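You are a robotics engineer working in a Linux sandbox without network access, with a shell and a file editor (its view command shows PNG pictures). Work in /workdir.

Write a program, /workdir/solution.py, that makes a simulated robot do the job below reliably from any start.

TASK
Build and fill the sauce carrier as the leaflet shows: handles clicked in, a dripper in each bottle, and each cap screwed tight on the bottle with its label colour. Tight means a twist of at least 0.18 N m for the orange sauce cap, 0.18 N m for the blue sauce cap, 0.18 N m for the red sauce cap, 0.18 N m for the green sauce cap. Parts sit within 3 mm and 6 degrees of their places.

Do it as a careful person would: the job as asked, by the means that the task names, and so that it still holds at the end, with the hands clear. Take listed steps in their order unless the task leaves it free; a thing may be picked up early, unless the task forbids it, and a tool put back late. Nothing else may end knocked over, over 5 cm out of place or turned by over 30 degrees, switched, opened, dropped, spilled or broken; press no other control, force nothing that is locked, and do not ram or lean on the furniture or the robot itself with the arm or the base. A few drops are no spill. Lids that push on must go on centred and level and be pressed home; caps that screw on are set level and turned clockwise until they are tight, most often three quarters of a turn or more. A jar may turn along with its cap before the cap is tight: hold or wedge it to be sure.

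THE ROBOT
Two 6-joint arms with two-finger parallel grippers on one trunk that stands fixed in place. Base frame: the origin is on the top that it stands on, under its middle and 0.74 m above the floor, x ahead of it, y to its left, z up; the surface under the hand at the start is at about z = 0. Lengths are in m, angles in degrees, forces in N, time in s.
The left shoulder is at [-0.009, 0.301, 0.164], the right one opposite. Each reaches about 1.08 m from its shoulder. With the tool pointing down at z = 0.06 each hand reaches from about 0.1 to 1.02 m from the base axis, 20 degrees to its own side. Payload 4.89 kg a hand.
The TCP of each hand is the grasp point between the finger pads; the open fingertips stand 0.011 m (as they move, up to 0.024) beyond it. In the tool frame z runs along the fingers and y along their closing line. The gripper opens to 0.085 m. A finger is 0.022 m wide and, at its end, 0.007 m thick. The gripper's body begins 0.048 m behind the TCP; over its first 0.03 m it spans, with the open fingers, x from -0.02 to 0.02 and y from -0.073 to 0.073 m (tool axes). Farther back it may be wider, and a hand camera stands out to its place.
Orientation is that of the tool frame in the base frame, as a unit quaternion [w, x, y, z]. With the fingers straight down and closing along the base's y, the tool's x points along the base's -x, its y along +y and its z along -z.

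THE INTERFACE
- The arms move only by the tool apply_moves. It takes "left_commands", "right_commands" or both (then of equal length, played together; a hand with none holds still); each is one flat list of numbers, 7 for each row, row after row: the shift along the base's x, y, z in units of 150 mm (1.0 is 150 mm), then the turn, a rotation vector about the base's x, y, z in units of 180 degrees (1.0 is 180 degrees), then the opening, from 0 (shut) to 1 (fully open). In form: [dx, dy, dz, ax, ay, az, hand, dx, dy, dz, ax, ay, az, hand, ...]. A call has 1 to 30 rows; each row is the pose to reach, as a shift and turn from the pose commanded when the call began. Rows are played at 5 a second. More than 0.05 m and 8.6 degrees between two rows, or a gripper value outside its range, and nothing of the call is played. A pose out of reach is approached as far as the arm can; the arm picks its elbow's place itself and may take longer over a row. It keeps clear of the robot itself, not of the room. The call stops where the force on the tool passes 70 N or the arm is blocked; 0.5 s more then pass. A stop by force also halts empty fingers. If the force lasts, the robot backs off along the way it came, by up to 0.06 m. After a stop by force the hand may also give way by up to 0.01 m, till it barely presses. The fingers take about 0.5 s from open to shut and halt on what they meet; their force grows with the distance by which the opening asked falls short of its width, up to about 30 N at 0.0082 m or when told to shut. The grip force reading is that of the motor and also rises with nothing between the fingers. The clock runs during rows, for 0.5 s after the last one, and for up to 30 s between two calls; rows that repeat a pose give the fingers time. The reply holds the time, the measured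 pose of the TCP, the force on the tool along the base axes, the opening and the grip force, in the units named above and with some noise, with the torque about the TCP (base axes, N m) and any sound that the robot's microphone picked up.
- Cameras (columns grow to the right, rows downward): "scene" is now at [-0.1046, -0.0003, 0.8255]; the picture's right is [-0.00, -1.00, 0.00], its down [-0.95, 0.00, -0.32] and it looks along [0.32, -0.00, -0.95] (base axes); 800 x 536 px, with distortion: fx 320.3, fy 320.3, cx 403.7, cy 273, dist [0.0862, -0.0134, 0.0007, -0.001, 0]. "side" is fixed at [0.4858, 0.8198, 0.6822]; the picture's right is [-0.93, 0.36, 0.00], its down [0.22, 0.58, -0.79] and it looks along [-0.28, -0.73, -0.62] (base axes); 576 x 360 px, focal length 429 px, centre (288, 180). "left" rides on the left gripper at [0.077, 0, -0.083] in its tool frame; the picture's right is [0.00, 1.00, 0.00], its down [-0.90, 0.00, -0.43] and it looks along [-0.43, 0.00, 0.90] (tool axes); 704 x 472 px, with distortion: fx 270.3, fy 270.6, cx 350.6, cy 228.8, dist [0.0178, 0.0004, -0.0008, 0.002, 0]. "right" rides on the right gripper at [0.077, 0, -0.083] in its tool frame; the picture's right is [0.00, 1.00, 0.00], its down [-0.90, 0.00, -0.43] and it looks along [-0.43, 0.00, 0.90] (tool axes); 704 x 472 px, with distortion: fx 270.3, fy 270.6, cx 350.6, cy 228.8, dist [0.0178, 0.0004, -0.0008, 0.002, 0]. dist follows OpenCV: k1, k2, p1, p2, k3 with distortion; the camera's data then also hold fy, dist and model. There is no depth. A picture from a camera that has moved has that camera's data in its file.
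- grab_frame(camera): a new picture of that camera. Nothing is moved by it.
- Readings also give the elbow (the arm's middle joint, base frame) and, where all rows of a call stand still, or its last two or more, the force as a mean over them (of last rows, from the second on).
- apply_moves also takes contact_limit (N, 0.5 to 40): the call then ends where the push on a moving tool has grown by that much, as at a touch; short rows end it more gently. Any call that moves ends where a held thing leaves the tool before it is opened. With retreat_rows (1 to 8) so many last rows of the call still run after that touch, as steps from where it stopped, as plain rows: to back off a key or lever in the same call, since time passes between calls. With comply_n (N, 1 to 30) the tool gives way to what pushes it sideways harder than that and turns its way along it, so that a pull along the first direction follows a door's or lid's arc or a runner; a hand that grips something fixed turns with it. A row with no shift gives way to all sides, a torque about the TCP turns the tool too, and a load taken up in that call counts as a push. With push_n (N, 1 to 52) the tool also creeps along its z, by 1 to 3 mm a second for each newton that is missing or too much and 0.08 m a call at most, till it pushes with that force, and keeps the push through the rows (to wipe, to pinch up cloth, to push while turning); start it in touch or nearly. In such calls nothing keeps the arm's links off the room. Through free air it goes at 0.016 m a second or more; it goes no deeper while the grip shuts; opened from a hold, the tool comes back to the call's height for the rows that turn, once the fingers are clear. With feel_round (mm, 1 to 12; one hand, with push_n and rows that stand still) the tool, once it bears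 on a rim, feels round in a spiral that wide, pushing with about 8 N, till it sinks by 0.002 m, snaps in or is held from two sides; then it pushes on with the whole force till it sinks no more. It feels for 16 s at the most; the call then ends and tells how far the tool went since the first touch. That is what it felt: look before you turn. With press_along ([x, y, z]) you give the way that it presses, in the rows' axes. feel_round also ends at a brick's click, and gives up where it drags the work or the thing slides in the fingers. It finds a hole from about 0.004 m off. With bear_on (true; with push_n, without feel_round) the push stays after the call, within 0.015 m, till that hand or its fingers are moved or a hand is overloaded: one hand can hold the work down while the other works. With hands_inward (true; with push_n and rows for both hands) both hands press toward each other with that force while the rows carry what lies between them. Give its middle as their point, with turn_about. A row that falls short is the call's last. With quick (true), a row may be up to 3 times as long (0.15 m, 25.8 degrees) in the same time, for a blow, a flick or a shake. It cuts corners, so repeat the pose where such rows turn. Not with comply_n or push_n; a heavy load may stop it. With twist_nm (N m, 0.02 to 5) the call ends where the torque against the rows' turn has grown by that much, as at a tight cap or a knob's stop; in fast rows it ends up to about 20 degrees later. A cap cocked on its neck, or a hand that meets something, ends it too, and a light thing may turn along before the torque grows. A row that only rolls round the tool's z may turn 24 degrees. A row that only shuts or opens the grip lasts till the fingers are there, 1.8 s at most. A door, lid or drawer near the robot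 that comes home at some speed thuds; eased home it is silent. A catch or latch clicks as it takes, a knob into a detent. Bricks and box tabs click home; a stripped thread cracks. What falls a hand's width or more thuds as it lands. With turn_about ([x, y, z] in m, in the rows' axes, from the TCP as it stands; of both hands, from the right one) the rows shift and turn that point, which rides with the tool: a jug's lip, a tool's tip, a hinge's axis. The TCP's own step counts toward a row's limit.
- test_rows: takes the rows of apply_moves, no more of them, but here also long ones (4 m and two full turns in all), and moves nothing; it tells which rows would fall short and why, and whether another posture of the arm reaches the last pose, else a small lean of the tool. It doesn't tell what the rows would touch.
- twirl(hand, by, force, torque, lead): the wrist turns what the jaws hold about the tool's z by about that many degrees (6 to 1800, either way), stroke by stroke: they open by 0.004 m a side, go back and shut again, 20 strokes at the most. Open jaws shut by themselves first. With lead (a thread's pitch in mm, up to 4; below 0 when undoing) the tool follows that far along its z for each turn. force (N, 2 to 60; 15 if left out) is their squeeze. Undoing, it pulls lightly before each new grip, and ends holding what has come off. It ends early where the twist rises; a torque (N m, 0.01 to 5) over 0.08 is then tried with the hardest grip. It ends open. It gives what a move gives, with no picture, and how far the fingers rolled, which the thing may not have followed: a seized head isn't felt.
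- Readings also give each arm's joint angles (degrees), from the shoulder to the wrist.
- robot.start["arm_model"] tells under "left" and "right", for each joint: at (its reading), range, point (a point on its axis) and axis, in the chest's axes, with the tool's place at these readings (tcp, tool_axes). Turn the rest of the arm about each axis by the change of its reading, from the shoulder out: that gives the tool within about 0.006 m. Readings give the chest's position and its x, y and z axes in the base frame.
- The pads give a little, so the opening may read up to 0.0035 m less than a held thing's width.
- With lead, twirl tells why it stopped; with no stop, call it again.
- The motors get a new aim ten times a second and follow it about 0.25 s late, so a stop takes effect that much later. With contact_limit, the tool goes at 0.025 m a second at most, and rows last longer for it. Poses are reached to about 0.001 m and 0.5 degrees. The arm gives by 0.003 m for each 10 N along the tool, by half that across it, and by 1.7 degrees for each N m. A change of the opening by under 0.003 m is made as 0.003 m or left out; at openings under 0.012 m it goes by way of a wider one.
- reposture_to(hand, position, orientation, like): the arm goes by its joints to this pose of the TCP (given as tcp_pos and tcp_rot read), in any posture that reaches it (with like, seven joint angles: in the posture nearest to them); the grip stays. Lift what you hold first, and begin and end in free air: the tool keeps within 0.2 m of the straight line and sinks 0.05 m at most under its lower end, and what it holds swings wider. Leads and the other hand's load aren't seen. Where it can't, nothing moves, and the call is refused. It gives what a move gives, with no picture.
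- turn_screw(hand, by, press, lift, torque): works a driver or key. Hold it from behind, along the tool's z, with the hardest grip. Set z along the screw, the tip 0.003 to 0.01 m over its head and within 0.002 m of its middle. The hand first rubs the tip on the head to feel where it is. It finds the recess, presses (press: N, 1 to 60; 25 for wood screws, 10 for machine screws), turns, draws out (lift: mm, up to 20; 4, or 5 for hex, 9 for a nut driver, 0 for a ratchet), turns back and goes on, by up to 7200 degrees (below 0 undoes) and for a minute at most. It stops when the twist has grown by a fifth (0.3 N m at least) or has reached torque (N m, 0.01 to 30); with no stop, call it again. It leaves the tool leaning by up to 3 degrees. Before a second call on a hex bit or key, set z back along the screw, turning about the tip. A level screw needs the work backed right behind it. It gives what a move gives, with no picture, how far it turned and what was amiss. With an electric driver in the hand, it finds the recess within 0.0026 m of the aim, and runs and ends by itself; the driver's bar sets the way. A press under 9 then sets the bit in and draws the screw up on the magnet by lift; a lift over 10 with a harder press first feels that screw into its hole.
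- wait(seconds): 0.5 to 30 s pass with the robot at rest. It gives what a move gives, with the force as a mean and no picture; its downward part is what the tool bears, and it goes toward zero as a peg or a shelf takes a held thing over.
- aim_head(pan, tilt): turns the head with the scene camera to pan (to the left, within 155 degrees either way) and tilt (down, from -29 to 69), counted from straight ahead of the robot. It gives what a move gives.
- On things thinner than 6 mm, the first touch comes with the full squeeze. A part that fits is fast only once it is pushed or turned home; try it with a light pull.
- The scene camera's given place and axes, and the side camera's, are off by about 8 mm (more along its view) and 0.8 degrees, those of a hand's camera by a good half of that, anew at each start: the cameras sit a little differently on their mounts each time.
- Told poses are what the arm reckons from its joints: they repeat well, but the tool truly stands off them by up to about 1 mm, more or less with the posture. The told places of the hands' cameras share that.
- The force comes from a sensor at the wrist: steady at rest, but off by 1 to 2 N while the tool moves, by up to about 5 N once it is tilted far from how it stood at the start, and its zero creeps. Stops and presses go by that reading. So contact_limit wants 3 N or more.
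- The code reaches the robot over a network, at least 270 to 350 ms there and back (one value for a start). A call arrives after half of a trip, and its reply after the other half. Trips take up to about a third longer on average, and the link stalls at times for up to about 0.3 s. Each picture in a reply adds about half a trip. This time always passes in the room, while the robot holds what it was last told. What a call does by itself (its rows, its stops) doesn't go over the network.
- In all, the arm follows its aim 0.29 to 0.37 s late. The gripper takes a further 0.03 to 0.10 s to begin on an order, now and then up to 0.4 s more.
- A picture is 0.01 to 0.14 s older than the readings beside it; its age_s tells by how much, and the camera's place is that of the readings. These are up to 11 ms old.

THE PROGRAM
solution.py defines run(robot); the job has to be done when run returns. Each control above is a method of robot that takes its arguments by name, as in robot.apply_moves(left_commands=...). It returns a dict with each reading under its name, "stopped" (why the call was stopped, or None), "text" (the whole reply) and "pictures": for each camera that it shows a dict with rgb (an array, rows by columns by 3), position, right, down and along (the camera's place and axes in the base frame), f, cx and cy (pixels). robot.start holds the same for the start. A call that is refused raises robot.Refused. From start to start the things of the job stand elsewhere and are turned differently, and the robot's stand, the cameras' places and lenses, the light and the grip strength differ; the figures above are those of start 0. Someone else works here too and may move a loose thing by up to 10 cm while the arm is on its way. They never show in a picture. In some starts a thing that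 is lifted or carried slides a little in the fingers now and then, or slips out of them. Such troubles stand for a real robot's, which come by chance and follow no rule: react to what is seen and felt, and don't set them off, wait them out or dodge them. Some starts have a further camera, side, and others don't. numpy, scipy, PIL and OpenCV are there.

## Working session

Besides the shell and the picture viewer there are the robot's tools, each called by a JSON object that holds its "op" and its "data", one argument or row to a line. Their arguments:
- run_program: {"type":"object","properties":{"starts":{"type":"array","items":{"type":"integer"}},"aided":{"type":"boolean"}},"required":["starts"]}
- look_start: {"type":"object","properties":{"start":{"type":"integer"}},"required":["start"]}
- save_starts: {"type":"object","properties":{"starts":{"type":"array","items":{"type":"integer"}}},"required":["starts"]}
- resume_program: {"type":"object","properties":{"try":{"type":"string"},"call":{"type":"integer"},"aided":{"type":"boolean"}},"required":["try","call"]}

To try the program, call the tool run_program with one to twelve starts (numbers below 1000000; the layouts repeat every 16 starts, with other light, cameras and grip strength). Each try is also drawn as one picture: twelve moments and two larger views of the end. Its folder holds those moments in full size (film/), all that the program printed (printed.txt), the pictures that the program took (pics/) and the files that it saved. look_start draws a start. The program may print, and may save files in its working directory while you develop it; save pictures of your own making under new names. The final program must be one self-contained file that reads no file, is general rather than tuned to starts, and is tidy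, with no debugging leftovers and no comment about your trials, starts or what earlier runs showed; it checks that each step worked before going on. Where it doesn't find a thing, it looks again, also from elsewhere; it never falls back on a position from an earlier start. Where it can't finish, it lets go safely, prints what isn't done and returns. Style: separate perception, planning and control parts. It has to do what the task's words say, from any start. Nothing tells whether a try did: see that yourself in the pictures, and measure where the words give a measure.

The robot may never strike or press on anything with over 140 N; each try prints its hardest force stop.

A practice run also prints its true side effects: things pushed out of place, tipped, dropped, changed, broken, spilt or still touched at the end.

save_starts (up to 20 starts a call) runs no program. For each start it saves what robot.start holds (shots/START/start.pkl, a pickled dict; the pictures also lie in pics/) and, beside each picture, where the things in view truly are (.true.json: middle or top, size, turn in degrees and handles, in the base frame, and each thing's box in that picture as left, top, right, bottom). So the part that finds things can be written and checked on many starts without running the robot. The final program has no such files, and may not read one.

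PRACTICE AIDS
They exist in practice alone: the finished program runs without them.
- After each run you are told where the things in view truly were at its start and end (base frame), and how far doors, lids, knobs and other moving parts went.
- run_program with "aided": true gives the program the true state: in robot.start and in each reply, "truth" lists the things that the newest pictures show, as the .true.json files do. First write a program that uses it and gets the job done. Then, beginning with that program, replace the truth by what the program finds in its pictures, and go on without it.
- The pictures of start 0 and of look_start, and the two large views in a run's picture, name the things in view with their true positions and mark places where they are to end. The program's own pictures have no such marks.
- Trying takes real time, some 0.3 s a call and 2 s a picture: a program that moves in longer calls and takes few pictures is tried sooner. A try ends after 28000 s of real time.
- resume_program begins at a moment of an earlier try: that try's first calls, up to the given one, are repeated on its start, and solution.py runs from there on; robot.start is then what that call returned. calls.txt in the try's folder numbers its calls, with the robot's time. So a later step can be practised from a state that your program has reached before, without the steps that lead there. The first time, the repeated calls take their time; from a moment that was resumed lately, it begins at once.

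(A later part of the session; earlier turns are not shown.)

```bash
cd /workdir; cat src/e_finding.py
```

```text
# ======================================================================================
# Perception: finding things and keeping track of them
# ======================================================================================

CLOSE_SUPPORT = 0.32
QUICK_SEARCH, THOROUGH_SEARCH = 1.2e5, 2e6


@lru_cache(maxsize=None)
def sketch_of(shape, direction):
    """About eighty outline points and their tangents, as seen from this direction."""
    points, tangents = shape.outline(shape.middle + 0.35 * unit(np.array(direction, float)))
    chosen = np.unique(np.linspace(0, len(points) - 1, 80).astype(int))
    return points[chosen], tangents[chosen]


def colour_share(view, kind, colours, poses):
    pixels = view.project(apply(poses, kind.skin * MM))
    return view.share(view.picture.has_colour(colours, pixels), pixels)


def rough_scores(view, kind, colours, poses, coarseness):
    """How well colours and edges agree with a thing in each of the poses."""
    scores = colour_share(view, kind, colours, poses)
    scores[scores < 0.55] = 0
    eyes = apply(inverse(poses), [view.eye])[:, 0]
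    directions = np.round(3 * unit(eyes - kind.shape.middle))
    for direction in np.unique(directions[scores > 0], axis=0):
        alike = np.all(directions == direction, axis=1) & (scores > 0)
        scores[alike] *= view.share(*view.picture.rough_support(
            *sketch_of(kind.shape, tuple(direction)), inverse(view.pose) @ poses[alike], coarseness))
    return scores


def likely_poses(view, kind, colours, rest, area, floor_at, effort):
    """Searches an area (middle, radius), coarse to fine, for things in one resting pose.

    The best poses come first. None come if it would take more than `effort` trials.
    """
    radius = length(apply(rest, kind.shape.corners)[:, :2]).max()
    on_end = is_upright(rest)
    coarsest = int(np.clip(np.round(np.log2(radius / 0.02)), 1, 3))
    step = 2 * MM * 2 ** coarsest
    yaws = np.arange(0, 2 * np.pi / (len(kind.spins) if on_end else 1), step / radius)
    turns = not (kind.is_round and on_end)
    span = step * np.arange(-(area[1] // step), area[1] // step + 1)
    places = grid(span, span, [0]) + area[0] * [1, 1, 0]
    places = places[length(places - view.eye) < kind.sight]
    around = np.r_[0.2 * circle(4), 0.6 * circle(6)] * radius + apply(rest, kind.skin * MM)[:, 2].mean() * Z
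    pixels = view.project(places[:, None] + around)
    places = places[view.share(view.picture.has_colour(colours, pixels), pixels) > 0]
    states = (places[:, None] + np.outer(yaws if turns else [0], Z)).reshape(-1, 3)
    for coarseness in range(coarsest, -1, -1):
        if not 0 < len(states) < effort:
            return np.zeros((0, 4, 4))
        poses = standing(np.c_[states[:, :2], floor_at(states)], states[:, 2]) @ rest
        scores = np.concatenate([rough_scores(view, kind, colours, poses[first:first + 20000], coarseness)
                                 for first in range(0, len(poses), 20000)])
        kept = np.argsort(-scores)[:min(1000, np.sum(scores > 0.33 * kind.least_support[0]))]
        halves = np.array([-0.5, 0.5]) * MM * 2 ** coarseness
        states = (states[kept, None] + grid(halves, halves, halves / radius if turns else [0])).reshape(-1, 3)
    return poses[kept]


def distinct(poses, points, gap, count):
    """The first few poses that put the points at least `gap` from where the earlier ones do."""
    chosen = []
    while len(poses) and len(chosen) < count:
        chosen.append(poses[0])
        poses = poses[length(apply(poses, points) - apply(poses[0], points)).max(axis=1) > gap]
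    return chosen


def right_way_round(view, kind, pose):
    """Whether the end that faces the camera has a dark hole just if it should. None if that can't be seen."""
    if not kind.hole:
        return True
    ends = apply(pose, [0 * Z, kind.shape.bounds.high * Z])
    nearer = np.argmin(length(ends - view.eye))
    sight = view.eye - ends[nearer]
    if abs(unit(sight) @ pose[:3, 2]) < 0.3:
        return None
    end_with_hole, rim = kind.hole
    across = unit(np.cross(pose[:3, 2], sight))
    middles = ends[nearer] + grid(*[np.linspace(-MM, MM, 5)] * 2) @ [across, np.cross(across, unit(sight))]
    left, middle, right = (sample(view.picture.rgb, view.project(middles + side * rim * MM * across)).mean(axis=1)
                           for side in (-1, 0, 1))
    return bool(np.any(middle < 0.86 * np.minimum(left, right)) == (nearer == end_with_hole))


def sighting(view, kind, pose, settled, expected=False):
    """The thing that the view shows at about this pose, or None. Less will do where it is expected.

    `settled(kind, pose)` tells how a thing that lies about there rests on the ground. One that lies
    so that its ends can't be told apart is doubted.
    """
    lying = not is_upright(pose)
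    least_support = kind.least_support[lying] * (0.72 if expected else 1)
    yaw_sigma = 3 * DEG if lying or not kind.is_round else 0
    to_camera = inverse(view.pose)
    if lying:
        before, after = apply(np.array([pose, settled(kind, pose)]), [kind.shape.middle])[:, 0]
        pose = settled(kind, shift((view.eye - before) * (after - before)[2] / max((view.eye - before)[2], 0.1)) @ pose)
    for _ in range(1 + lying):
        pose = nudged(pose, fit_edges([(view, kind.shape)], lambda step: [to_camera @ nudged(pose, step)],
                                      [5 * MM, 5 * MM, 0, 0, 0, yaw_sigma], (2.5, 1.4, 0.8)))
        pose = settled(kind, pose) if lying else pose
    match = EdgeMatch(view, kind.shape, pose, 1)
    skin = apply(pose, kind.skin * MM)
    skin = skin[view.shows(skin)]
    if (match.support < least_support or match.in_sight < kind.least_in_sight or len(skin) < 2
            or view.picture.has_colour(kind.colours, view.project(skin)).mean() < 0.5):
        return None
    way_round = right_way_round(view, kind, pose)
    if way_round is False:
        if not lying:
            return None
        pose = settled(kind, pose @ shift(2 * kind.shape.middle) @ turn(np.pi * X))
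    return Thing(kind, pose, (tint_of(view, skin),), match.support, match.weights.sum(),
                 doubted=lying and way_round is None and not expected)


def fit_together(views, things, motion, sigma, spreads_px):
    """Refines the level motion that lays the things, as one body, onto the edges in their views.

    Gives the support and the motion.
    """
    pivot = shift(things[0].middle)
    turns = not (things[0].kind.is_round and is_upright(things[0].pose))

    def moved(step):
        return nudged(pivot, step) @ inverse(pivot) @ motion

    pairs = [(view, thing.kind.shape) for view, thing in zip(views, things)]
    motion = moved(fit_edges(pairs, lambda step: inverse(views[0].pose) @ moved(step) @ [t.pose for t in things],
                             sigma * np.array([1, 1, 0, 0, 0, 10 * turns]), spreads_px))
    return support_of([EdgeMatch(*pair, motion @ thing.pose, 1.2) for pair, thing in zip(pairs, things)]), motion


def pose_in_hand(view, kind, tool_pose, as_grasped):
    """The held part's pose in the tool frame, as the hand's camera shows it.

    The part may have slid down between the pads, and a handle's round legs may have twisted there.
    Either has to show clearly.
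    """
    shape = kind.shape if kind.shape.cones else kind.shape.crosswise
    sigmas = [0.5 * MM, 0.5 * MM, 0.4 * MM, 0, 0, 2.5 * DEG * (kind is HANDLE)]

    def fitted(slide):
        pose = raised(tool_pose @ as_grasped, -slide)
        step = fit_edges([(view, shape)], lambda step: [inverse(view.pose) @ nudged(pose, step)], sigmas,
                         (3, 2, 1.2) if kind is HANDLE else (2, 1.2))
        support = EdgeMatch(view, shape, nudged(pose, step), 1).mean_support
        twist = step[5] * (abs(step[5]) > 0.8 * DEG)
        return support - 0.14 if slide else max(support, 0.3), slide, twist

    _, slide, twist = max(map(fitted, np.arange(0, 23, 1.5) * MM))
    return inverse(tool_pose) @ nudged(tool_pose @ as_grasped, np.r_[-min(slide, 0.012) * Z, twist * Z])


def stances(pose, carrier):
    """The poses that a thing may have about here: in a tray's socket it can lean to either side."""
    if carrier is None or carrier.kind not in TRAYS:
        return [pose]
    leans = turn(np.outer(SOCKET_LEANS, carrier.pose[:3, 1]) * DEG)
    return shift(apply(pose, 7 * MM * Z)) @ leans @ standing(-7 * MM * Z, yaw_of(pose))


def face_plate_forward(view, base):
    """Turns the base's pose so that its brass plate is on its -y side. False if no plate shows."""
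    plate = grid(np.linspace(-35, 35, 9), (-43, -40), [13]) * MM
    strips = [apply(base.pose, plate * [1, sign, 1]) for sign in (1, -1)]
    front, back = (np.median(sample(view.picture.rgb, view.project(strip))[:, 1]) for strip in strips)
    if back > front:
        base.pose = base.pose @ turn(np.pi * Z)
    return min(view.shows(strip).mean() for strip in strips) > 0.8 and max(front, back) > 1.2 * min(front, back)


class Scene:
    """What is known of the things on the table. `phantoms` are sightings that a grasp belied."""

    def __init__(self):
        self.things, self.phantoms = [], []

    def all_of(self, *kinds):
        return [thing for thing in self.things if thing.kind in kinds]

    def sure_of(self, *kinds):
        return [thing for thing in self.all_of(*kinds) if not thing.doubted]

    def besides(self, *things):
        return [thing for thing in self.things if not thing.doubted and thing not in things]

    def riders_of(self, carrier):
        return [thing for thing in self.things if thing.carrier is carrier]

    def missing(self, *kinds):
        return [kind for kind in kinds if len(self.sure_of(kind)) < kind.count]

    def lacking(self, *kinds):
        """The missing kinds that hold up the work: where parts are all alike, one at hand will do."""
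        return [kind for kind in self.missing(*kinds)
                if kind.tints or not any(thing.state == LOOSE for thing in self.sure_of(kind))]

    def floor_at(self, places):
        heights = np.zeros(len(places))
        for tray in self.all_of(*TRAYS):
            local = apply(inverse(tray.pose), places * [1, 1, 0] + TRAY_FLOOR * Z)
            heights[tray.kind.shape.bounds.distance(local) < 0] = TRAY_FLOOR
        return heights

    def ground_at(self, places):
        """The heights of the table and the trays, with their rims and racks."""
        heights = np.zeros(len(places))
        for tray in self.all_of(*TRAYS):
            local = apply(inverse(tray.pose), places)
            for box in tray.kind.shape.solids:
                heights = np.maximum(heights, box.high[2] * (box.beyond(local)[:, :2].max(axis=1) < -0.7 * MM))
        return heights

    def settled(self, kind, pose):
        """The pose in which a part that lies about so rests on the ground: with its weight lowest."""
        along = unit(pose[:3, 2] * [1, 1, 0])
        ways = np.array([along, np.cross(Z, along) * (not kind.is_round)])
        for most_tilt in 0.3, 0.2, 0.05:
            points, centre = apply(pose, kind.shape.surface), apply(pose, kind.shape.centroid)
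            rises = np.c_[np.ones(len(points)), (points - centre) @ ways.T]
            rise, *tilts = linprog([1, 0, 0], -rises, points[:, 2] - self.ground_at(points),
                                   bounds=[(-1, 1)] + [(-most_tilt, most_tilt)] * 2).x
            pose = shift(centre + rise * Z) @ turn(np.cross(tilts @ ways, Z)) @ shift(-centre) @ pose
        return pose

    def move(self, thing, pose):
        """Notes a thing's new pose. What it carries goes along with it."""
        for rider in self.riders_of(thing):
            self.move(rider, pose @ inverse(thing.pose) @ rider.pose)
        thing.pose = pose

    def sockets_for(self, kind):
        """The poses of the tray's sockets for this kind that hold nothing known."""
        poses = [tray.pose @ standing([x * MM, y * MM, TRAY_FLOOR], yaw * DEG)
                 for tray in self.all_of(kind.tray) for x, y, yaw in kind.sockets]
        return [pose for pose in poses if not any(map(Thing(kind, pose).overlaps, self.sure_of(kind)))]

    def haunts(self, *kinds):
        """The areas (middle, radius) where missing things of these kinds are most likely."""
        return ([(thing.middle * [1, 1, 0], 0.13) for thing in self.all_of(*kinds) if thing.doubted]
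                + [(tray.middle, 0.16) for tray in self.all_of(*(kind.tray for kind in kinds))])

    def update(self, view, widen=0.0):
        """Checks the loose things that the view should show, and searches it for missing ones."""
        for kind in KINDS:
            for thing in self.all_of(kind):
                if thing.state == LOOSE and not thing.carrier:
                    self.check(view, thing)
            self._tell_sauces_apart(kind)
            if self.missing(kind):
                self._seek(view, kind, widen)

    def check(self, view, thing):
        """Corrects the pose of a thing that stands free, or marks it as doubted."""
        view, kind = view.past(self.besides(thing)), thing.kind
        distance = length(thing.middle - view.eye)
        in_sight = EdgeMatch(view, kind.shape, thing.pose, 1).in_sight if distance < kind.sight else 0
        if in_sight < kind.least_in_sight:
            return
        sunk = (kind in PARTS and is_upright(thing.pose)) * (self.floor_at(thing.middle[None])[0] - thing.pose[2, 3])
        seen = sighting(view, kind, raised(thing.pose, sunk), self.settled, expected=not thing.doubted)
        if seen is None:
            thing.doubted |= kind in PARTS and distance < 0.8 * kind.sight and in_sight > kind.least_in_sight + 0.15
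            return
        if thing.doubted or abs(sunk) > MM or seen.extent * seen.support > 0.85 * thing.extent * thing.support:
            self.move(thing, seen.pose)
            thing.extent, thing.support = seen.extent, seen.support
        thing.tints += seen.tints
        thing.doubted = seen.doubted

    def measure(self, view, thing):
        """Corrects a thing's pose from a close look. False if it is not there.

        Parts that sit snugly in a carrier have many edges that look alike, so they and the
        carrier are first fitted as one. One that is racked is taken to be there if its tray is.
        """
        whole = thing.carrier if thing.carrier and thing.kind.sockets else thing
        group = [whole] + [rider for rider in self.riders_of(whole) if rider.kind.sockets and not rider.doubted]
        views = [view.past(self.besides(member)) for member in group]
        fits = [fit_together(views, group, shift(offset), 4 * MM, (2.5, 1.4, 0.8))
                for offset in np.r_[[0 * Z], circle(4) * 3 * MM]]
        support, motion = max(fits, key=lambda fit: fit[0] - 10 * length(apply(fit[1], thing.middle) - thing.middle))
        own_support, own_pose = self._fit_alone(view, thing, motion)
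        if thing is not whole and whole.kind not in TRAYS:
            support = own_support
        least_support = min(CLOSE_SUPPORT, 0.6 * thing.kind.least_support[0] if is_upright(own_pose) else 1)
        if support < least_support or right_way_round(view, thing.kind, own_pose) is False:
            thing.doubted = thing.state == LOOSE and not self.riders_of(thing)
            return False
        self.move(whole, motion @ whole.pose)
        self.move(thing, own_pose if is_upright(own_pose) else self.settled(thing.kind, own_pose))
        thing.doubted = False
        return True

    def refer_to(self, view, carrier):
        """Measures a carrier anew, leaving the things that stand loosely in it where they were seen."""
        loose = [(rider, rider.pose) for rider in self.riders_of(carrier) if not rider.kind.sockets]
        self.measure(view, carrier)
        for rider, pose in loose:
            self.move(rider, pose)

    def disbelieve(self, thing):
        """Notes that this thing could not be taken where it was seen."""
        self.phantoms.append(Thing(thing.kind, thing.pose))
        thing.doubted = True

    def believe_lying(self, *kinds):
        """Takes things whose ends could not be told apart to lie as they seemed to, till a close look tells."""
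        for thing in self.all_of(*kinds):
            if thing.kind.hole and not is_upright(thing.pose):
                thing.doubted = False

    def _fit_alone(self, view, thing, motion):
        """The support and the pose of a thing in its likeliest stance, after about this motion."""
        view, fits = view.past(self.besides(thing)), []
        for leaning, stance in enumerate(stances(thing.pose, thing.carrier)):
            sigma, spreads = (MM, (2, 1.2, 0.8)) if leaning else (0.5 * MM, (1.2, 0.8))
            support, own_motion = fit_together([view], [Thing(thing.kind, stance)], motion, sigma, spreads)
            fits.append((support - 0.1 if leaning else max(support, 0.3), support, own_motion @ stance))
        return max(fits, key=lambda fit: fit[0])[1:]

    def _seek(self, view, kind, widen):
        lost = [thing for thing in self.all_of(kind) if thing.doubted]
        for socket, tray in itertools.product(self.sockets_for(kind), self.all_of(kind.tray)):
            if any(length((thing.middle - socket[:3, 3])[:2]) < 0.04 for thing in lost):
                self._seek_in_socket(view, kind, stances(socket, tray), tray)
            elif len(self.all_of(kind)) < kind.count or widen:
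                self._seek_in_socket(view, kind, [socket], tray)
        if widen or lost or not kind.sockets:
            for middle, radius in self.haunts(kind):
                self._search(view, kind, (middle, radius + widen), THOROUGH_SEARCH)
        if kind.tray is None:
            self._search(view, kind, (view.eye, kind.sight), THOROUGH_SEARCH if widen else QUICK_SEARCH)
        if not self.missing(*TRAYS) and not self.all_of(LEAFLET):
            corners = np.vstack([tray.corners for tray in self.all_of(*TRAYS)])
            behind_trays = [corners[:, 0].max() + 0.015, (corners[:, 1].min() + corners[:, 1].max()) / 2, 0]
            self.things.append(Thing(LEAFLET, shift(behind_trays)))

    def _seek_in_socket(self, view, kind, poses, tray):
        for pose in poses:
            seen = sighting(view.past(self.besides()), kind, pose, self.settled, expected=True)
            if seen and length(seen.pose[:3, 3] - pose[:3, 3]) < 5 * MM:
                seen.pose, seen.carrier = poses[0], tray
                self._add(seen)
                return

    def _search(self, view, kind, area, effort):
        floor_at = self.floor_at if kind in PARTS else lambda places: np.zeros(len(places))
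        found = {thing.sauce for thing in self.sure_of(kind)}
        palettes = [([colour for colour, sauce in zip(kind.colours, SAUCES) if sauce not in found], effort)]
        palettes += [([colour], effort / 5) for colour, sauce in zip(kind.colours, SAUCES) if sauce in found]
        likely_rests = [rest for rest in kind.resting_poses if apply(rest, kind.shape.middle)[2] < 0.1]
        for rest, (colours, trials) in itertools.product(likely_rests, palettes):
            if not self.missing(kind):
                return
            clear_view = view.past(self.besides())
            poses = likely_poses(clear_view, kind, colours, rest, area, floor_at, trials)
            seen = []
            for spot in distinct(poses, [kind.shape.middle], 0.02, kind.count + 2):
                nearby = poses[length(apply(poses - spot, [kind.shape.middle])[:, 0]) <= 0.02]
                tries = [sighting(clear_view, kind, pose, self.settled)
                         for pose in distinct(nearby, kind.shape.bounds.corners, 4 * MM, 3)]
                seen.append(max(filter(None, tries), key=lambda thing: thing.support, default=None))
            for thing in sorted(filter(None, seen), key=lambda thing: -thing.support):
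                if kind is not BASE or face_plate_forward(clear_view, thing):
                    self._add(thing)

    def _add(self, new):
        rivals = self.besides() if new.kind in PARTS else self.sure_of(*FIXTURES)
        belied = [old for old in self.phantoms
                  if old.kind is new.kind and max(length(old.middle - new.middle), length(old.top - new.top)) < 0.008]
        if (not self.missing(new.kind) or len(belied) > 1
                or any(new.overlaps(thing) for thing in rivals if thing is not new.carrier)):
            return
        alike = self.all_of(new.kind)
        stale = [thing for thing in alike if thing.doubted]
        if len(alike) == new.kind.count or any(new.overlaps(thing) for thing in stale):
            old = min(stale, key=lambda thing: length(thing.middle - new.middle))
            self.move(old, new.pose)
            vars(old).update(vars(new))
        else:
            self.things.append(new)
        self._tell_sauces_apart(new.kind)

    def _tell_sauces_apart(self, kind):
        """Gives the loose things of a kind the sauces that are left, so that their tints agree best."""
        things = [thing for thing in self.sure_of(kind) if thing.state == LOOSE]
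        taken = [thing.sauce for thing in self.sure_of(kind) if thing.state != LOOSE]
        if kind.tints and things:
            unlike = cdist([np.median(thing.tints, axis=0) for thing in things], kind.tints, "sqeuclidean")
            for row, column in zip(*linear_sum_assignment(unlike + 100 * np.isin(SAUCES, taken))):
                things[row].sauce = SAUCES[column]
```

```bash
cd /workdir; cat src/h_hand.py; cat src/b_geometry.py
```

```text
# ======================================================================================
# Control: one arm
# ======================================================================================

ROW_UNITS = np.array([0.15] * 3 + [np.pi] * 3)
BRISK, STEADY, CAREFUL, CREEP = 0.042, 0.016, 0.005, 0.002  # metres per row
TURN_PER_ROW = 7.5 * DEG
TIPPING_FORCE, TIPPING_TORQUE = 2.5, 0.2


class Setback(Exception):
    """Something did not go as planned; the step can be tried again."""


class Hindrance(Setback):
    """An arm did not get to a posture, or could not work there."""

    def __init__(self, side, posture, reason):
        super().__init__(f"the {side} arm {reason}")
        self.side, self.posture = side, posture


class Hand:
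    """Moves one arm and reads its sensors. `readings` is shared by both hands."""

    def __init__(self, robot, readings, side):
        self.robot, self.readings, self.side = robot, readings, side
        shoulder = np.add(robot.start["arm_model"][side]["point"][0], robot.start["chest position"])
        self.linkage = Linkage(shoulder)
        self.mount, self.gains = NOMINAL_MOUNT, np.ones(3)
        self.opening, self.gripping = FULLY_OPEN, False
        self.load, self.load_width = None, 0.0
        self.load_pose = self.load_as_grasped = None
        self.among_things = False
        self.heard_click = False

    def read(self, name):
        return np.array(self.readings[f"{self.side}_{name}"], float)

    @property
    def pose(self):
        rotation = Rotation.from_quat(np.roll(self.read("tcp_rot"), -1))
        return shift(self.read("tcp_pos")) @ turn(rotation.as_rotvec())

    @property
    def height(self):
        return self.read("tcp_pos")[2]

    @property
    def twist(self):
        return self.read("ft_torque")[2]

    @property
    def posture(self):
        return self.posture_for(self.pose)

    def posture_for(self, pose):
        return self.linkage.postures(pose[None])[0]

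    @property
    def width(self):
        return float(np.clip(self.read("width"), 0, FULLY_OPEN))

    @property
    def load_points(self):
        return apply(self.load_pose, self.load.kind.shape.extremes) if self.load else np.zeros((0, 3))

    def picture(self):
        return Picture(self.robot.grab_frame(camera=self.side)["pictures"][self.side], self.gains)

    def send(self, steps, **options):
        """Plays one row for each step from the present pose. True if a touch ended it early."""
        rows = np.c_[np.array(steps) / ROW_UNITS, np.full(len(steps), self.opening / FULLY_OPEN)]
        try:
            reply = self.robot.apply_moves(**{f"{self.side}_commands": rows.ravel().tolist()}, **options)
        except self.robot.Refused as refusal:
            raise Setback(f"a move was refused: {refusal}") from refusal
        self._take_readings(reply)
        self.among_things |= "contact_limit" in options
        self.heard_click |= any(sound in str(reply.get("heard")) for sound in ("snap", "click"))
        self._check_load()
        stopped = bool(reply["stopped"]) and (bool(self.load) or "left the tool" not in reply["stopped"])
        if stopped and "contact_limit" not in options:
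            raise Hindrance(self.side, self.posture, reply["stopped"])
        return stopped

    def _take_readings(self, reply):
        self.readings.clear()
        self.readings.update(reply)

    def _check_load(self):
        part = self.load
        if part:
            part.pose = self.pose @ self.load_pose
            if self.width < 0.5 * self.load_width:
                self.load, self.gripping = None, False
                part.pose, part.state, part.doubted = raised(part.pose, -part.corners[:, 2].min()), LOOSE, True
                raise Setback(f"the {part.kind.name} slipped out of the fingers")

    def _travel(self, poses_at, stride, **options):
        """Goes along poses_at(0..1), setting off and arriving gently."""
        way = poses_at(np.linspace(0, 1, 21))
        steps = 20 * np.array([difference(after, before) for before, after in zip(way, way[1:])])
        rows = max(length(steps[:, :3]).max() / stride, length(steps[:, 3:]).max() / TURN_PER_ROW, 1)
        calls = int(max(rows // 29, length(steps[:, 3:]).max() // (165 * DEG))) + 1
        paces = np.r_[0.5, np.ones(int(np.ceil(rows / calls)) - 1), 0.5]
        for call in range(calls):
            poses = poses_at((call + np.cumsum(paces) / paces.sum()) / calls)
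            if self.send([difference(pose, self.pose) for pose in poses], **options):
                return True
            if length(difference(poses[-1], self.pose) * [1, 1, 1, 0.1, 0.1, 0.1]) > 6 * MM:
                raise Hindrance(self.side, self.posture, "fell short of its aim")
        return False

    def unfold(self):
        """Brings an arm that is bent another way than its linkage, as back over its shoulder, into that way."""
        joints = self.read("joint angles")
        if np.abs(joints - self.linkage.joint_angles(self.posture)).max() < 25:
            return
        for share, reach in grid((0.6, 0.8, 1), (0.36, 0.25)):
            posture = np.array([-self.linkage.outward * share * joints[0] * DEG, reach, CRUISE, 0, 0, 0])
            pose = self.linkage.poses(posture[None])[0]
            with contextlib.suppress(self.robot.Refused):
                self._take_readings(self.robot.reposture_to(
                    hand=self.side, position=pose[:3, 3].tolist(), like=self.linkage.joint_angles(posture).tolist(),
                    orientation=np.roll(Rotation.from_matrix(pose[:3, :3]).as_quat(), 1).tolist()))
                return
        raise Setback(f"the {self.side} arm can't be unfolded")

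    def follow(self, route):
        self.among_things = False
        for posture in route:
            start = self.posture
            self._travel(lambda shares: self.linkage.poses(start + np.outer(shares, posture - start)), BRISK)

    def glide(self, pose, stride=STEADY, **options):
        """Goes straight to a pose. With contact_limit, True if it touched something on the way."""
        start = self.pose
        step = difference(pose, start)
        return self._travel(lambda shares: [nudged(start, share * step) for share in shares], stride, **options)

    def close_in(self, pose):
        """Goes to a pose along the tool's z, feeling for anything in the way."""
        self.glide(backed_off(pose, 0.04))
        if self.glide(pose, CAREFUL, contact_limit=6):
            raise Hindrance(self.side, self.posture, "met something")
        self.settle_at(pose)

    def settle_at(self, pose, beyond=0.0):
        """Makes small corrections till the TCP, or a point beyond it, is as near to its aim as the arm allows."""
        for tolerance in np.array([0.3, 0.35, 0.4, 0.5, 0.65]) * MM:
            error = difference(pose, self.pose)
            if beyond:
                error = np.r_[apply(pose - self.pose, beyond * Z), 0, 0, 0]
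            if length(error * [1, 1, 0.2, 0, 0, 0.06]) < tolerance:
                return
            self.send([error])

    def set_opening(self, opening, gripping=False):
        self.opening, self.gripping = min(opening, FULLY_OPEN), gripping
        self.send(np.zeros((2, 6)))

    def pinch(self, width):
        """Shuts the fingers on something of this width. If there is none, they open again."""
        self.set_opening(0, gripping=True)
        closed_on_it = max(width - 4.5 * MM, 0.4 * width) < self.width < width + 3 * MM
        if not closed_on_it:
            self.set_opening(max(width, self.width) + FINGER_PLAY)
        return closed_on_it

    def hold(self, part, pose_in_tool):
        self.load, self.load_width = part, self.width
        self.load_pose = self.load_as_grasped = pose_in_tool
        part.state, part.carrier = HELD, None

    def let_go(self):
        if self.load:
            self.load.state, self.load = LOOSE, None
        self.set_opening(self.width + FINGER_PLAY)

    def back_off(self):
        self.send(np.linspace(0, difference(backed_off(self.pose, STAND_OFF), self.pose), 6)[1:])
        self.among_things = False

    def withdraw(self):
        """Lets go of whatever the fingers hold, and backs out from among the things."""
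        if self.gripping and self.width > 2 * MM:
            self.let_go()
        if self.among_things:
            self.back_off()

    def touch_down(self, reach):
        """Goes down, by this much at most, till the tool or its load bears on something."""
        return self.glide(raised(self.pose, -reach), CREEP, contact_limit=5)

    def wiggle_in(self):
        """Lowers a long load by 0.008 m in small circles, in which each of its ends finds its groove.

        True if it still bears on something. An end that bears alone tips the load between the
        pads under a small force, but its torque shows.
        """
        start, force, torque = self.pose, self.read("force"), self.read("ft_torque")
        shares = np.linspace(0, 1, 31)[1:, None]
        circles = 1.7 * MM * np.sin(np.pi * shares) ** 0.4 * np.resize(circle(8), (30, 3))
        touched = self.send(np.c_[circles - 8 * MM * shares * Z, np.zeros((30, 3))], contact_limit=10)
        bearing = (self.read("force") - force)[2] / TIPPING_FORCE
        tipping = abs((self.read("ft_torque") - torque) @ start[:3, 1]) / TIPPING_TORQUE
        return touched or (bearing > 0.5 and tipping > 0.5 and bearing + tipping > 1.3)

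    def press(self, force):
        """Presses down on what the tool touches, and keeps pressing."""
        self.send(np.zeros((8, 6)), push_n=force, press_along=[0, 0, -1], bear_on=True)

    def wipe(self, stroke):
        """Goes along a level stroke, bearing lightly on what the tool touches."""
        self.send(np.linspace(0, np.r_[stroke, 0, 0, 0], 17)[1:], push_n=8, press_along=[0, 0, -1])

    def ease_off(self, sideways=(0, 0)):
        """Ends a hard press, in which the arm has sprung back by about 0.02 m and given way sideways."""
        self.send(np.linspace(0, np.r_[sideways, 0.022, 0, 0, 0], 6)[1:])

    def spin_to(self, spin, point, per_row=TURN_PER_ROW, **options):
        """Turns the upright tool to this spin, keeping it at the point, or over it while it pushes."""
        for remaining_calls in range(int(abs(spin - self.posture[5]) // (170 * DEG)) + 1, 0, -1):
            angle = (spin - self.posture[5]) / remaining_calls
            height = self.height if "push_n" in options else point[2]
            upright = standing(np.r_[point[:2], height], yaw_of(self.pose @ TOOL_DOWN)) @ TOOL_DOWN
            angles = np.linspace(0, angle, int(abs(angle) / per_row) + 2)
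            self.send([difference(pose, self.pose) for pose in upright @ turn(np.outer(angles, -Z))], **options)


# ======================================================================================
# Geometry
# ======================================================================================

def shift(vector):
    """A pose that only shifts. Like the next few functions, it also works on stacks."""
    pose = np.tile(np.eye(4), np.shape(vector)[:-1] + (1, 1))
    pose[..., :3, 3] = vector
    return pose


def turn(rotation_vector):
    pose = shift(np.zeros(np.shape(rotation_vector)))
    pose[..., :3, :3] = Rotation.from_rotvec(rotation_vector).as_matrix()
    return pose


def standing(position, yaw=0.0):
    pose = shift(position)
    pose[..., 0, 0] = pose[..., 1, 1] = np.cos(yaw)
    pose[..., 0, 1], pose[..., 1, 0] = -np.sin(yaw), np.sin(yaw)
    return pose


def inverse(pose):
    result = pose.copy()
    result[..., :3, :3] = np.swapaxes(pose[..., :3, :3], -1, -2)
    result[..., :3, 3:] = -result[..., :3, :3] @ pose[..., :3, 3:]
    return result


def apply(pose, points):
    """The points moved by one pose, or one copy of them for each pose of a stack."""
    origin = pose[:3, 3] if pose.ndim == 2 else pose[:, None, :3, 3]
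    return np.asarray(points) @ np.swapaxes(pose[..., :3, :3], -1, -2) + origin


def raised(pose, height):
    return shift(height * Z) @ pose


def backed_off(pose, distance):
    """The pose drawn back along its own z."""
    return pose @ shift(-distance * Z)


def grid(*axes):
    return np.stack(np.meshgrid(*axes, indexing="ij"), axis=-1).reshape(-1, len(axes))


def nudged(pose, step):
    """The pose shifted by step[:3] and turned about its origin by step[3:], in outer axes."""
    result = turn(step[3:]) @ pose
    result[:3, 3] = pose[:3, 3] + step[:3]
    return result


def difference(pose, other):
    """The step that nudges `other` into `pose`."""
    rotation = Rotation.from_matrix(pose[:3, :3] @ other[:3, :3].T)
    return np.r_[pose[:3, 3] - other[:3, 3], rotation.as_rotvec()]


def yaw_of(pose):
    return np.arctan2(pose[1, 0], pose[0, 0])


def is_upright(pose):
    return pose[2, 2] > 0.97


def wrapped(angle):
    return (angle + np.pi) % (2 * np.pi) - np.pi


def length(vectors):
    return np.linalg.norm(vectors, axis=-1)


def unit(vectors):
    return vectors / np.maximum(length(vectors), 1e-12)[..., None]


def circle(count):
    angles = (np.arange(count) + 0.5) * 2 * np.pi / count
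    return np.c_[np.cos(angles), np.sin(angles), np.zeros(count)]


class Solid:
    """A convex body with flat faces: all points p with normals @ p <= offsets."""

    def __init__(self, normals, offsets, corners, frame):
        self.back, self.corners = inverse(frame), apply(frame, corners)
        self.normals = normals @ frame[:3, :3].T
        self.offsets = offsets + self.normals @ frame[:3, 3]

    def distance(self, points):
        beyond = self.beyond(apply(self.back, points))
        return length(np.maximum(beyond, 0)) + np.minimum(beyond.max(axis=-1), 0)

    def hides(self, eye, points, margin):
        """Which points lie behind the body, grown by the margin, as seen from the eye."""
        start = self.normals @ eye - self.offsets - margin
        rate = (points - eye) @ self.normals.T
        rate[np.abs(rate) < 1e-12] = 1e-12
        crossing = -start / rate
        enter = np.where(rate < 0, crossing, 0).max(axis=-1)
        leave = np.where(rate > 0, crossing, 1).min(axis=-1)
        return np.maximum(enter, 0) < np.minimum(leave, 1)


class Box(Solid):
    def __init__(self, spans, frame):
        self.low, self.high = np.sort(spans, axis=1).T
        super().__init__(np.r_[np.eye(3), -np.eye(3)], np.r_[self.high, -self.low], grid(*spans), frame)

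    def beyond(self, local):
        return np.maximum(self.low - local, local - self.high)


class Cone(Solid):
    def __init__(self, z0, r0, z1, r1, frame, sides=24):
        self.heights, self.radii, self.frame = (z0, z1), (r0, r1), frame
        radial = circle(sides)
        normals = unit(radial * (z1 - z0) + Z * (r0 - r1))
        offsets = np.sum(normals * (radial * r0 * np.cos(np.pi / sides) + Z * z0), axis=1)
        super().__init__(np.r_[normals, [Z, -Z]], np.r_[offsets, z1, -z0],
                         np.r_[radial * r0 + Z * z0, radial * r1 + Z * z1], frame)

    def beyond(self, local):
        height = local[..., 2]
        return np.stack([length(local[..., :2]) - np.interp(height, self.heights, self.radii),
                         np.maximum(self.heights[0] - height, height - self.heights[1])], axis=-1)

    def silhouettes(self, eye):
        (z0, z1), (r0, r1), local = self.heights, self.radii, apply(self.back, eye)
        cosine = (r0 + (r1 - r0) * (local[2] - z0) / (z1 - z0)) / max(length(local[:2]), MM)
        for sign in (1, -1) if abs(cosine) < 1 else ():
            angle = np.arctan2(local[1], local[0]) + sign * np.arccos(cosine)
            radial = np.array([np.cos(angle), np.sin(angle), 0])
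            yield apply(self.frame, [radial * r0 + Z * z0, radial * r1 + Z * z1])


class Shape:
    """A rigid thing as convex solids, with the edges that it shows in a picture.

    The building methods take millimetres and return the shape, so that they chain.
    """

    def __init__(self, spacing_mm=2.0):
        self.spacing = spacing_mm * MM
        self.solids, self.cones = [], []
        self.points, self.tangents = np.zeros((0, 3)), np.zeros((0, 3))

    def _add_edge(self, points, tangents):
        self.points = np.r_[self.points, points]
        self.tangents = np.r_[self.tangents, np.broadcast_to(tangents, points.shape)]

    def _along(self, start, end):
        count = max(1, int(round(length(end - start) / self.spacing)))
        return start + np.outer((np.arange(count) + 0.5) / count, end - start)

    def boxes(self, spans_mm, frame=np.eye(4), creases=True):
        """Adds boxes that are joined into one body, and the creases of that body."""
        boxes = [Box(np.array(spans) * MM, frame) for spans in spans_mm]
        self.solids += boxes
        for box in boxes if creases else ():
            for start, end in itertools.combinations(box.corners, 2):
                across = np.eye(3)[start == end]
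                if len(across) != 2:
                    continue
                points = self._along(start, end)
                filled = sum(self.distance(points + 0.1 * MM * (signs @ across)) < 0
                             for signs in np.array([[1, 1], [1, -1], [-1, 1], [-1, -1]]))
                self._add_edge(points[filled % 2 == 1], unit(end - start))
        return self

    def lathe(self, profile_mm, frame=np.eye(4)):
        """Adds a turned body, given as (height, radius) pairs along the frame's z."""
        profile = np.array(profile_mm) * MM
        for (z0, r0), (z1, r1) in zip(profile, profile[1:]):
            if z1 > z0:
                self.cones.append(Cone(z0, r0, z1, r1, frame))
                self.solids.append(self.cones[-1])
        return self

    def rings(self, rings_mm, frame=np.eye(4)):
        """Adds round edges, given as (height, radius) pairs along the frame's z."""
        for height, radius in np.array(rings_mm) * MM:
            radial = circle(max(16, int(2 * np.pi * radius / self.spacing)))
            self._add_edge(apply(frame, radial * radius + Z * height),
                           np.cross(Z, radial) @ frame[:3, :3].T)
        return self

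    def lines(self, vertices_mm):
        """Adds a chain of straight edges."""
        vertices = np.array(vertices_mm) * MM
        for start, end in zip(vertices, vertices[1:]):
            self._add_edge(self._along(start, end), unit(end - start))
        return self

    @cached_property
    def corners(self):
        return np.vstack([solid.corners for solid in self.solids])

    @cached_property
    def cores(self):
        """Points well inside the solids."""
        return np.vstack([(solid.corners + solid.corners.mean(axis=0)) / 2 for solid in self.solids])

    @cached_property
    def extremes(self):
        """Some dozens of the corners, spread evenly over the shape."""
        chosen = self.corners[:1]
        for _ in range(60):
            chosen = np.r_[chosen, self.corners[[cdist(self.corners, chosen).min(axis=1).argmax()]]]
        return chosen

    @cached_property
    def surface(self):
        """Points close together along all edges, and down the sides of the turned bodies."""
        sides = [self._along(*ends) for cone in self.cones for ends in zip(*np.split(cone.corners, 2))]
        return np.vstack([self.points, self.corners] + sides)

    @cached_property
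    def bounds(self):
        return Box(np.c_[self.corners.min(axis=0), self.corners.max(axis=0)], np.eye(4))

    @cached_property
    def crosswise(self):
        """The same shape with only the edges along its y; the others tell little when seen edge-on."""
        shape, along_y = copy.copy(self), np.abs(self.tangents[:, 1]) > 0.99
        shape.points, shape.tangents = self.points[along_y], self.tangents[along_y]
        return shape

    @cached_property
    def middle(self):
        return (self.bounds.low + self.bounds.high) / 2

    @cached_property
    def centroid(self):
        points = grid(*np.linspace(self.bounds.low, self.bounds.high, 41)[1::2].T)
        return points[self.distance(points) < 0].mean(axis=0)

    def distance(self, points):
        return np.min([solid.distance(points) for solid in self.solids], axis=0)

    def hides(self, eye, points, margin):
        if not self.solids:
            return np.zeros(len(points), bool)
        hidden = self.bounds.hides(eye, points, margin)
        if hidden.any():
            hidden[hidden] = np.any([solid.hides(eye, points[hidden], margin)
                                     for solid in self.solids], axis=0)
        return hidden

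    def outline(self, eye):
        """Points and tangents of the edges and silhouettes in sight of the eye."""
        points, tangents = [self.points], [self.tangents]
        for cone in self.cones:
            for start, end in cone.silhouettes(eye):
                points.append(self._along(start, end))
                tangents.append(np.tile(unit(end - start), (len(points[-1]), 1)))
        points, tangents = np.vstack(points), np.vstack(tangents)
        seen = ~self.hides(eye, points, -0.1 * MM)
        return points[seen], tangents[seen]
```

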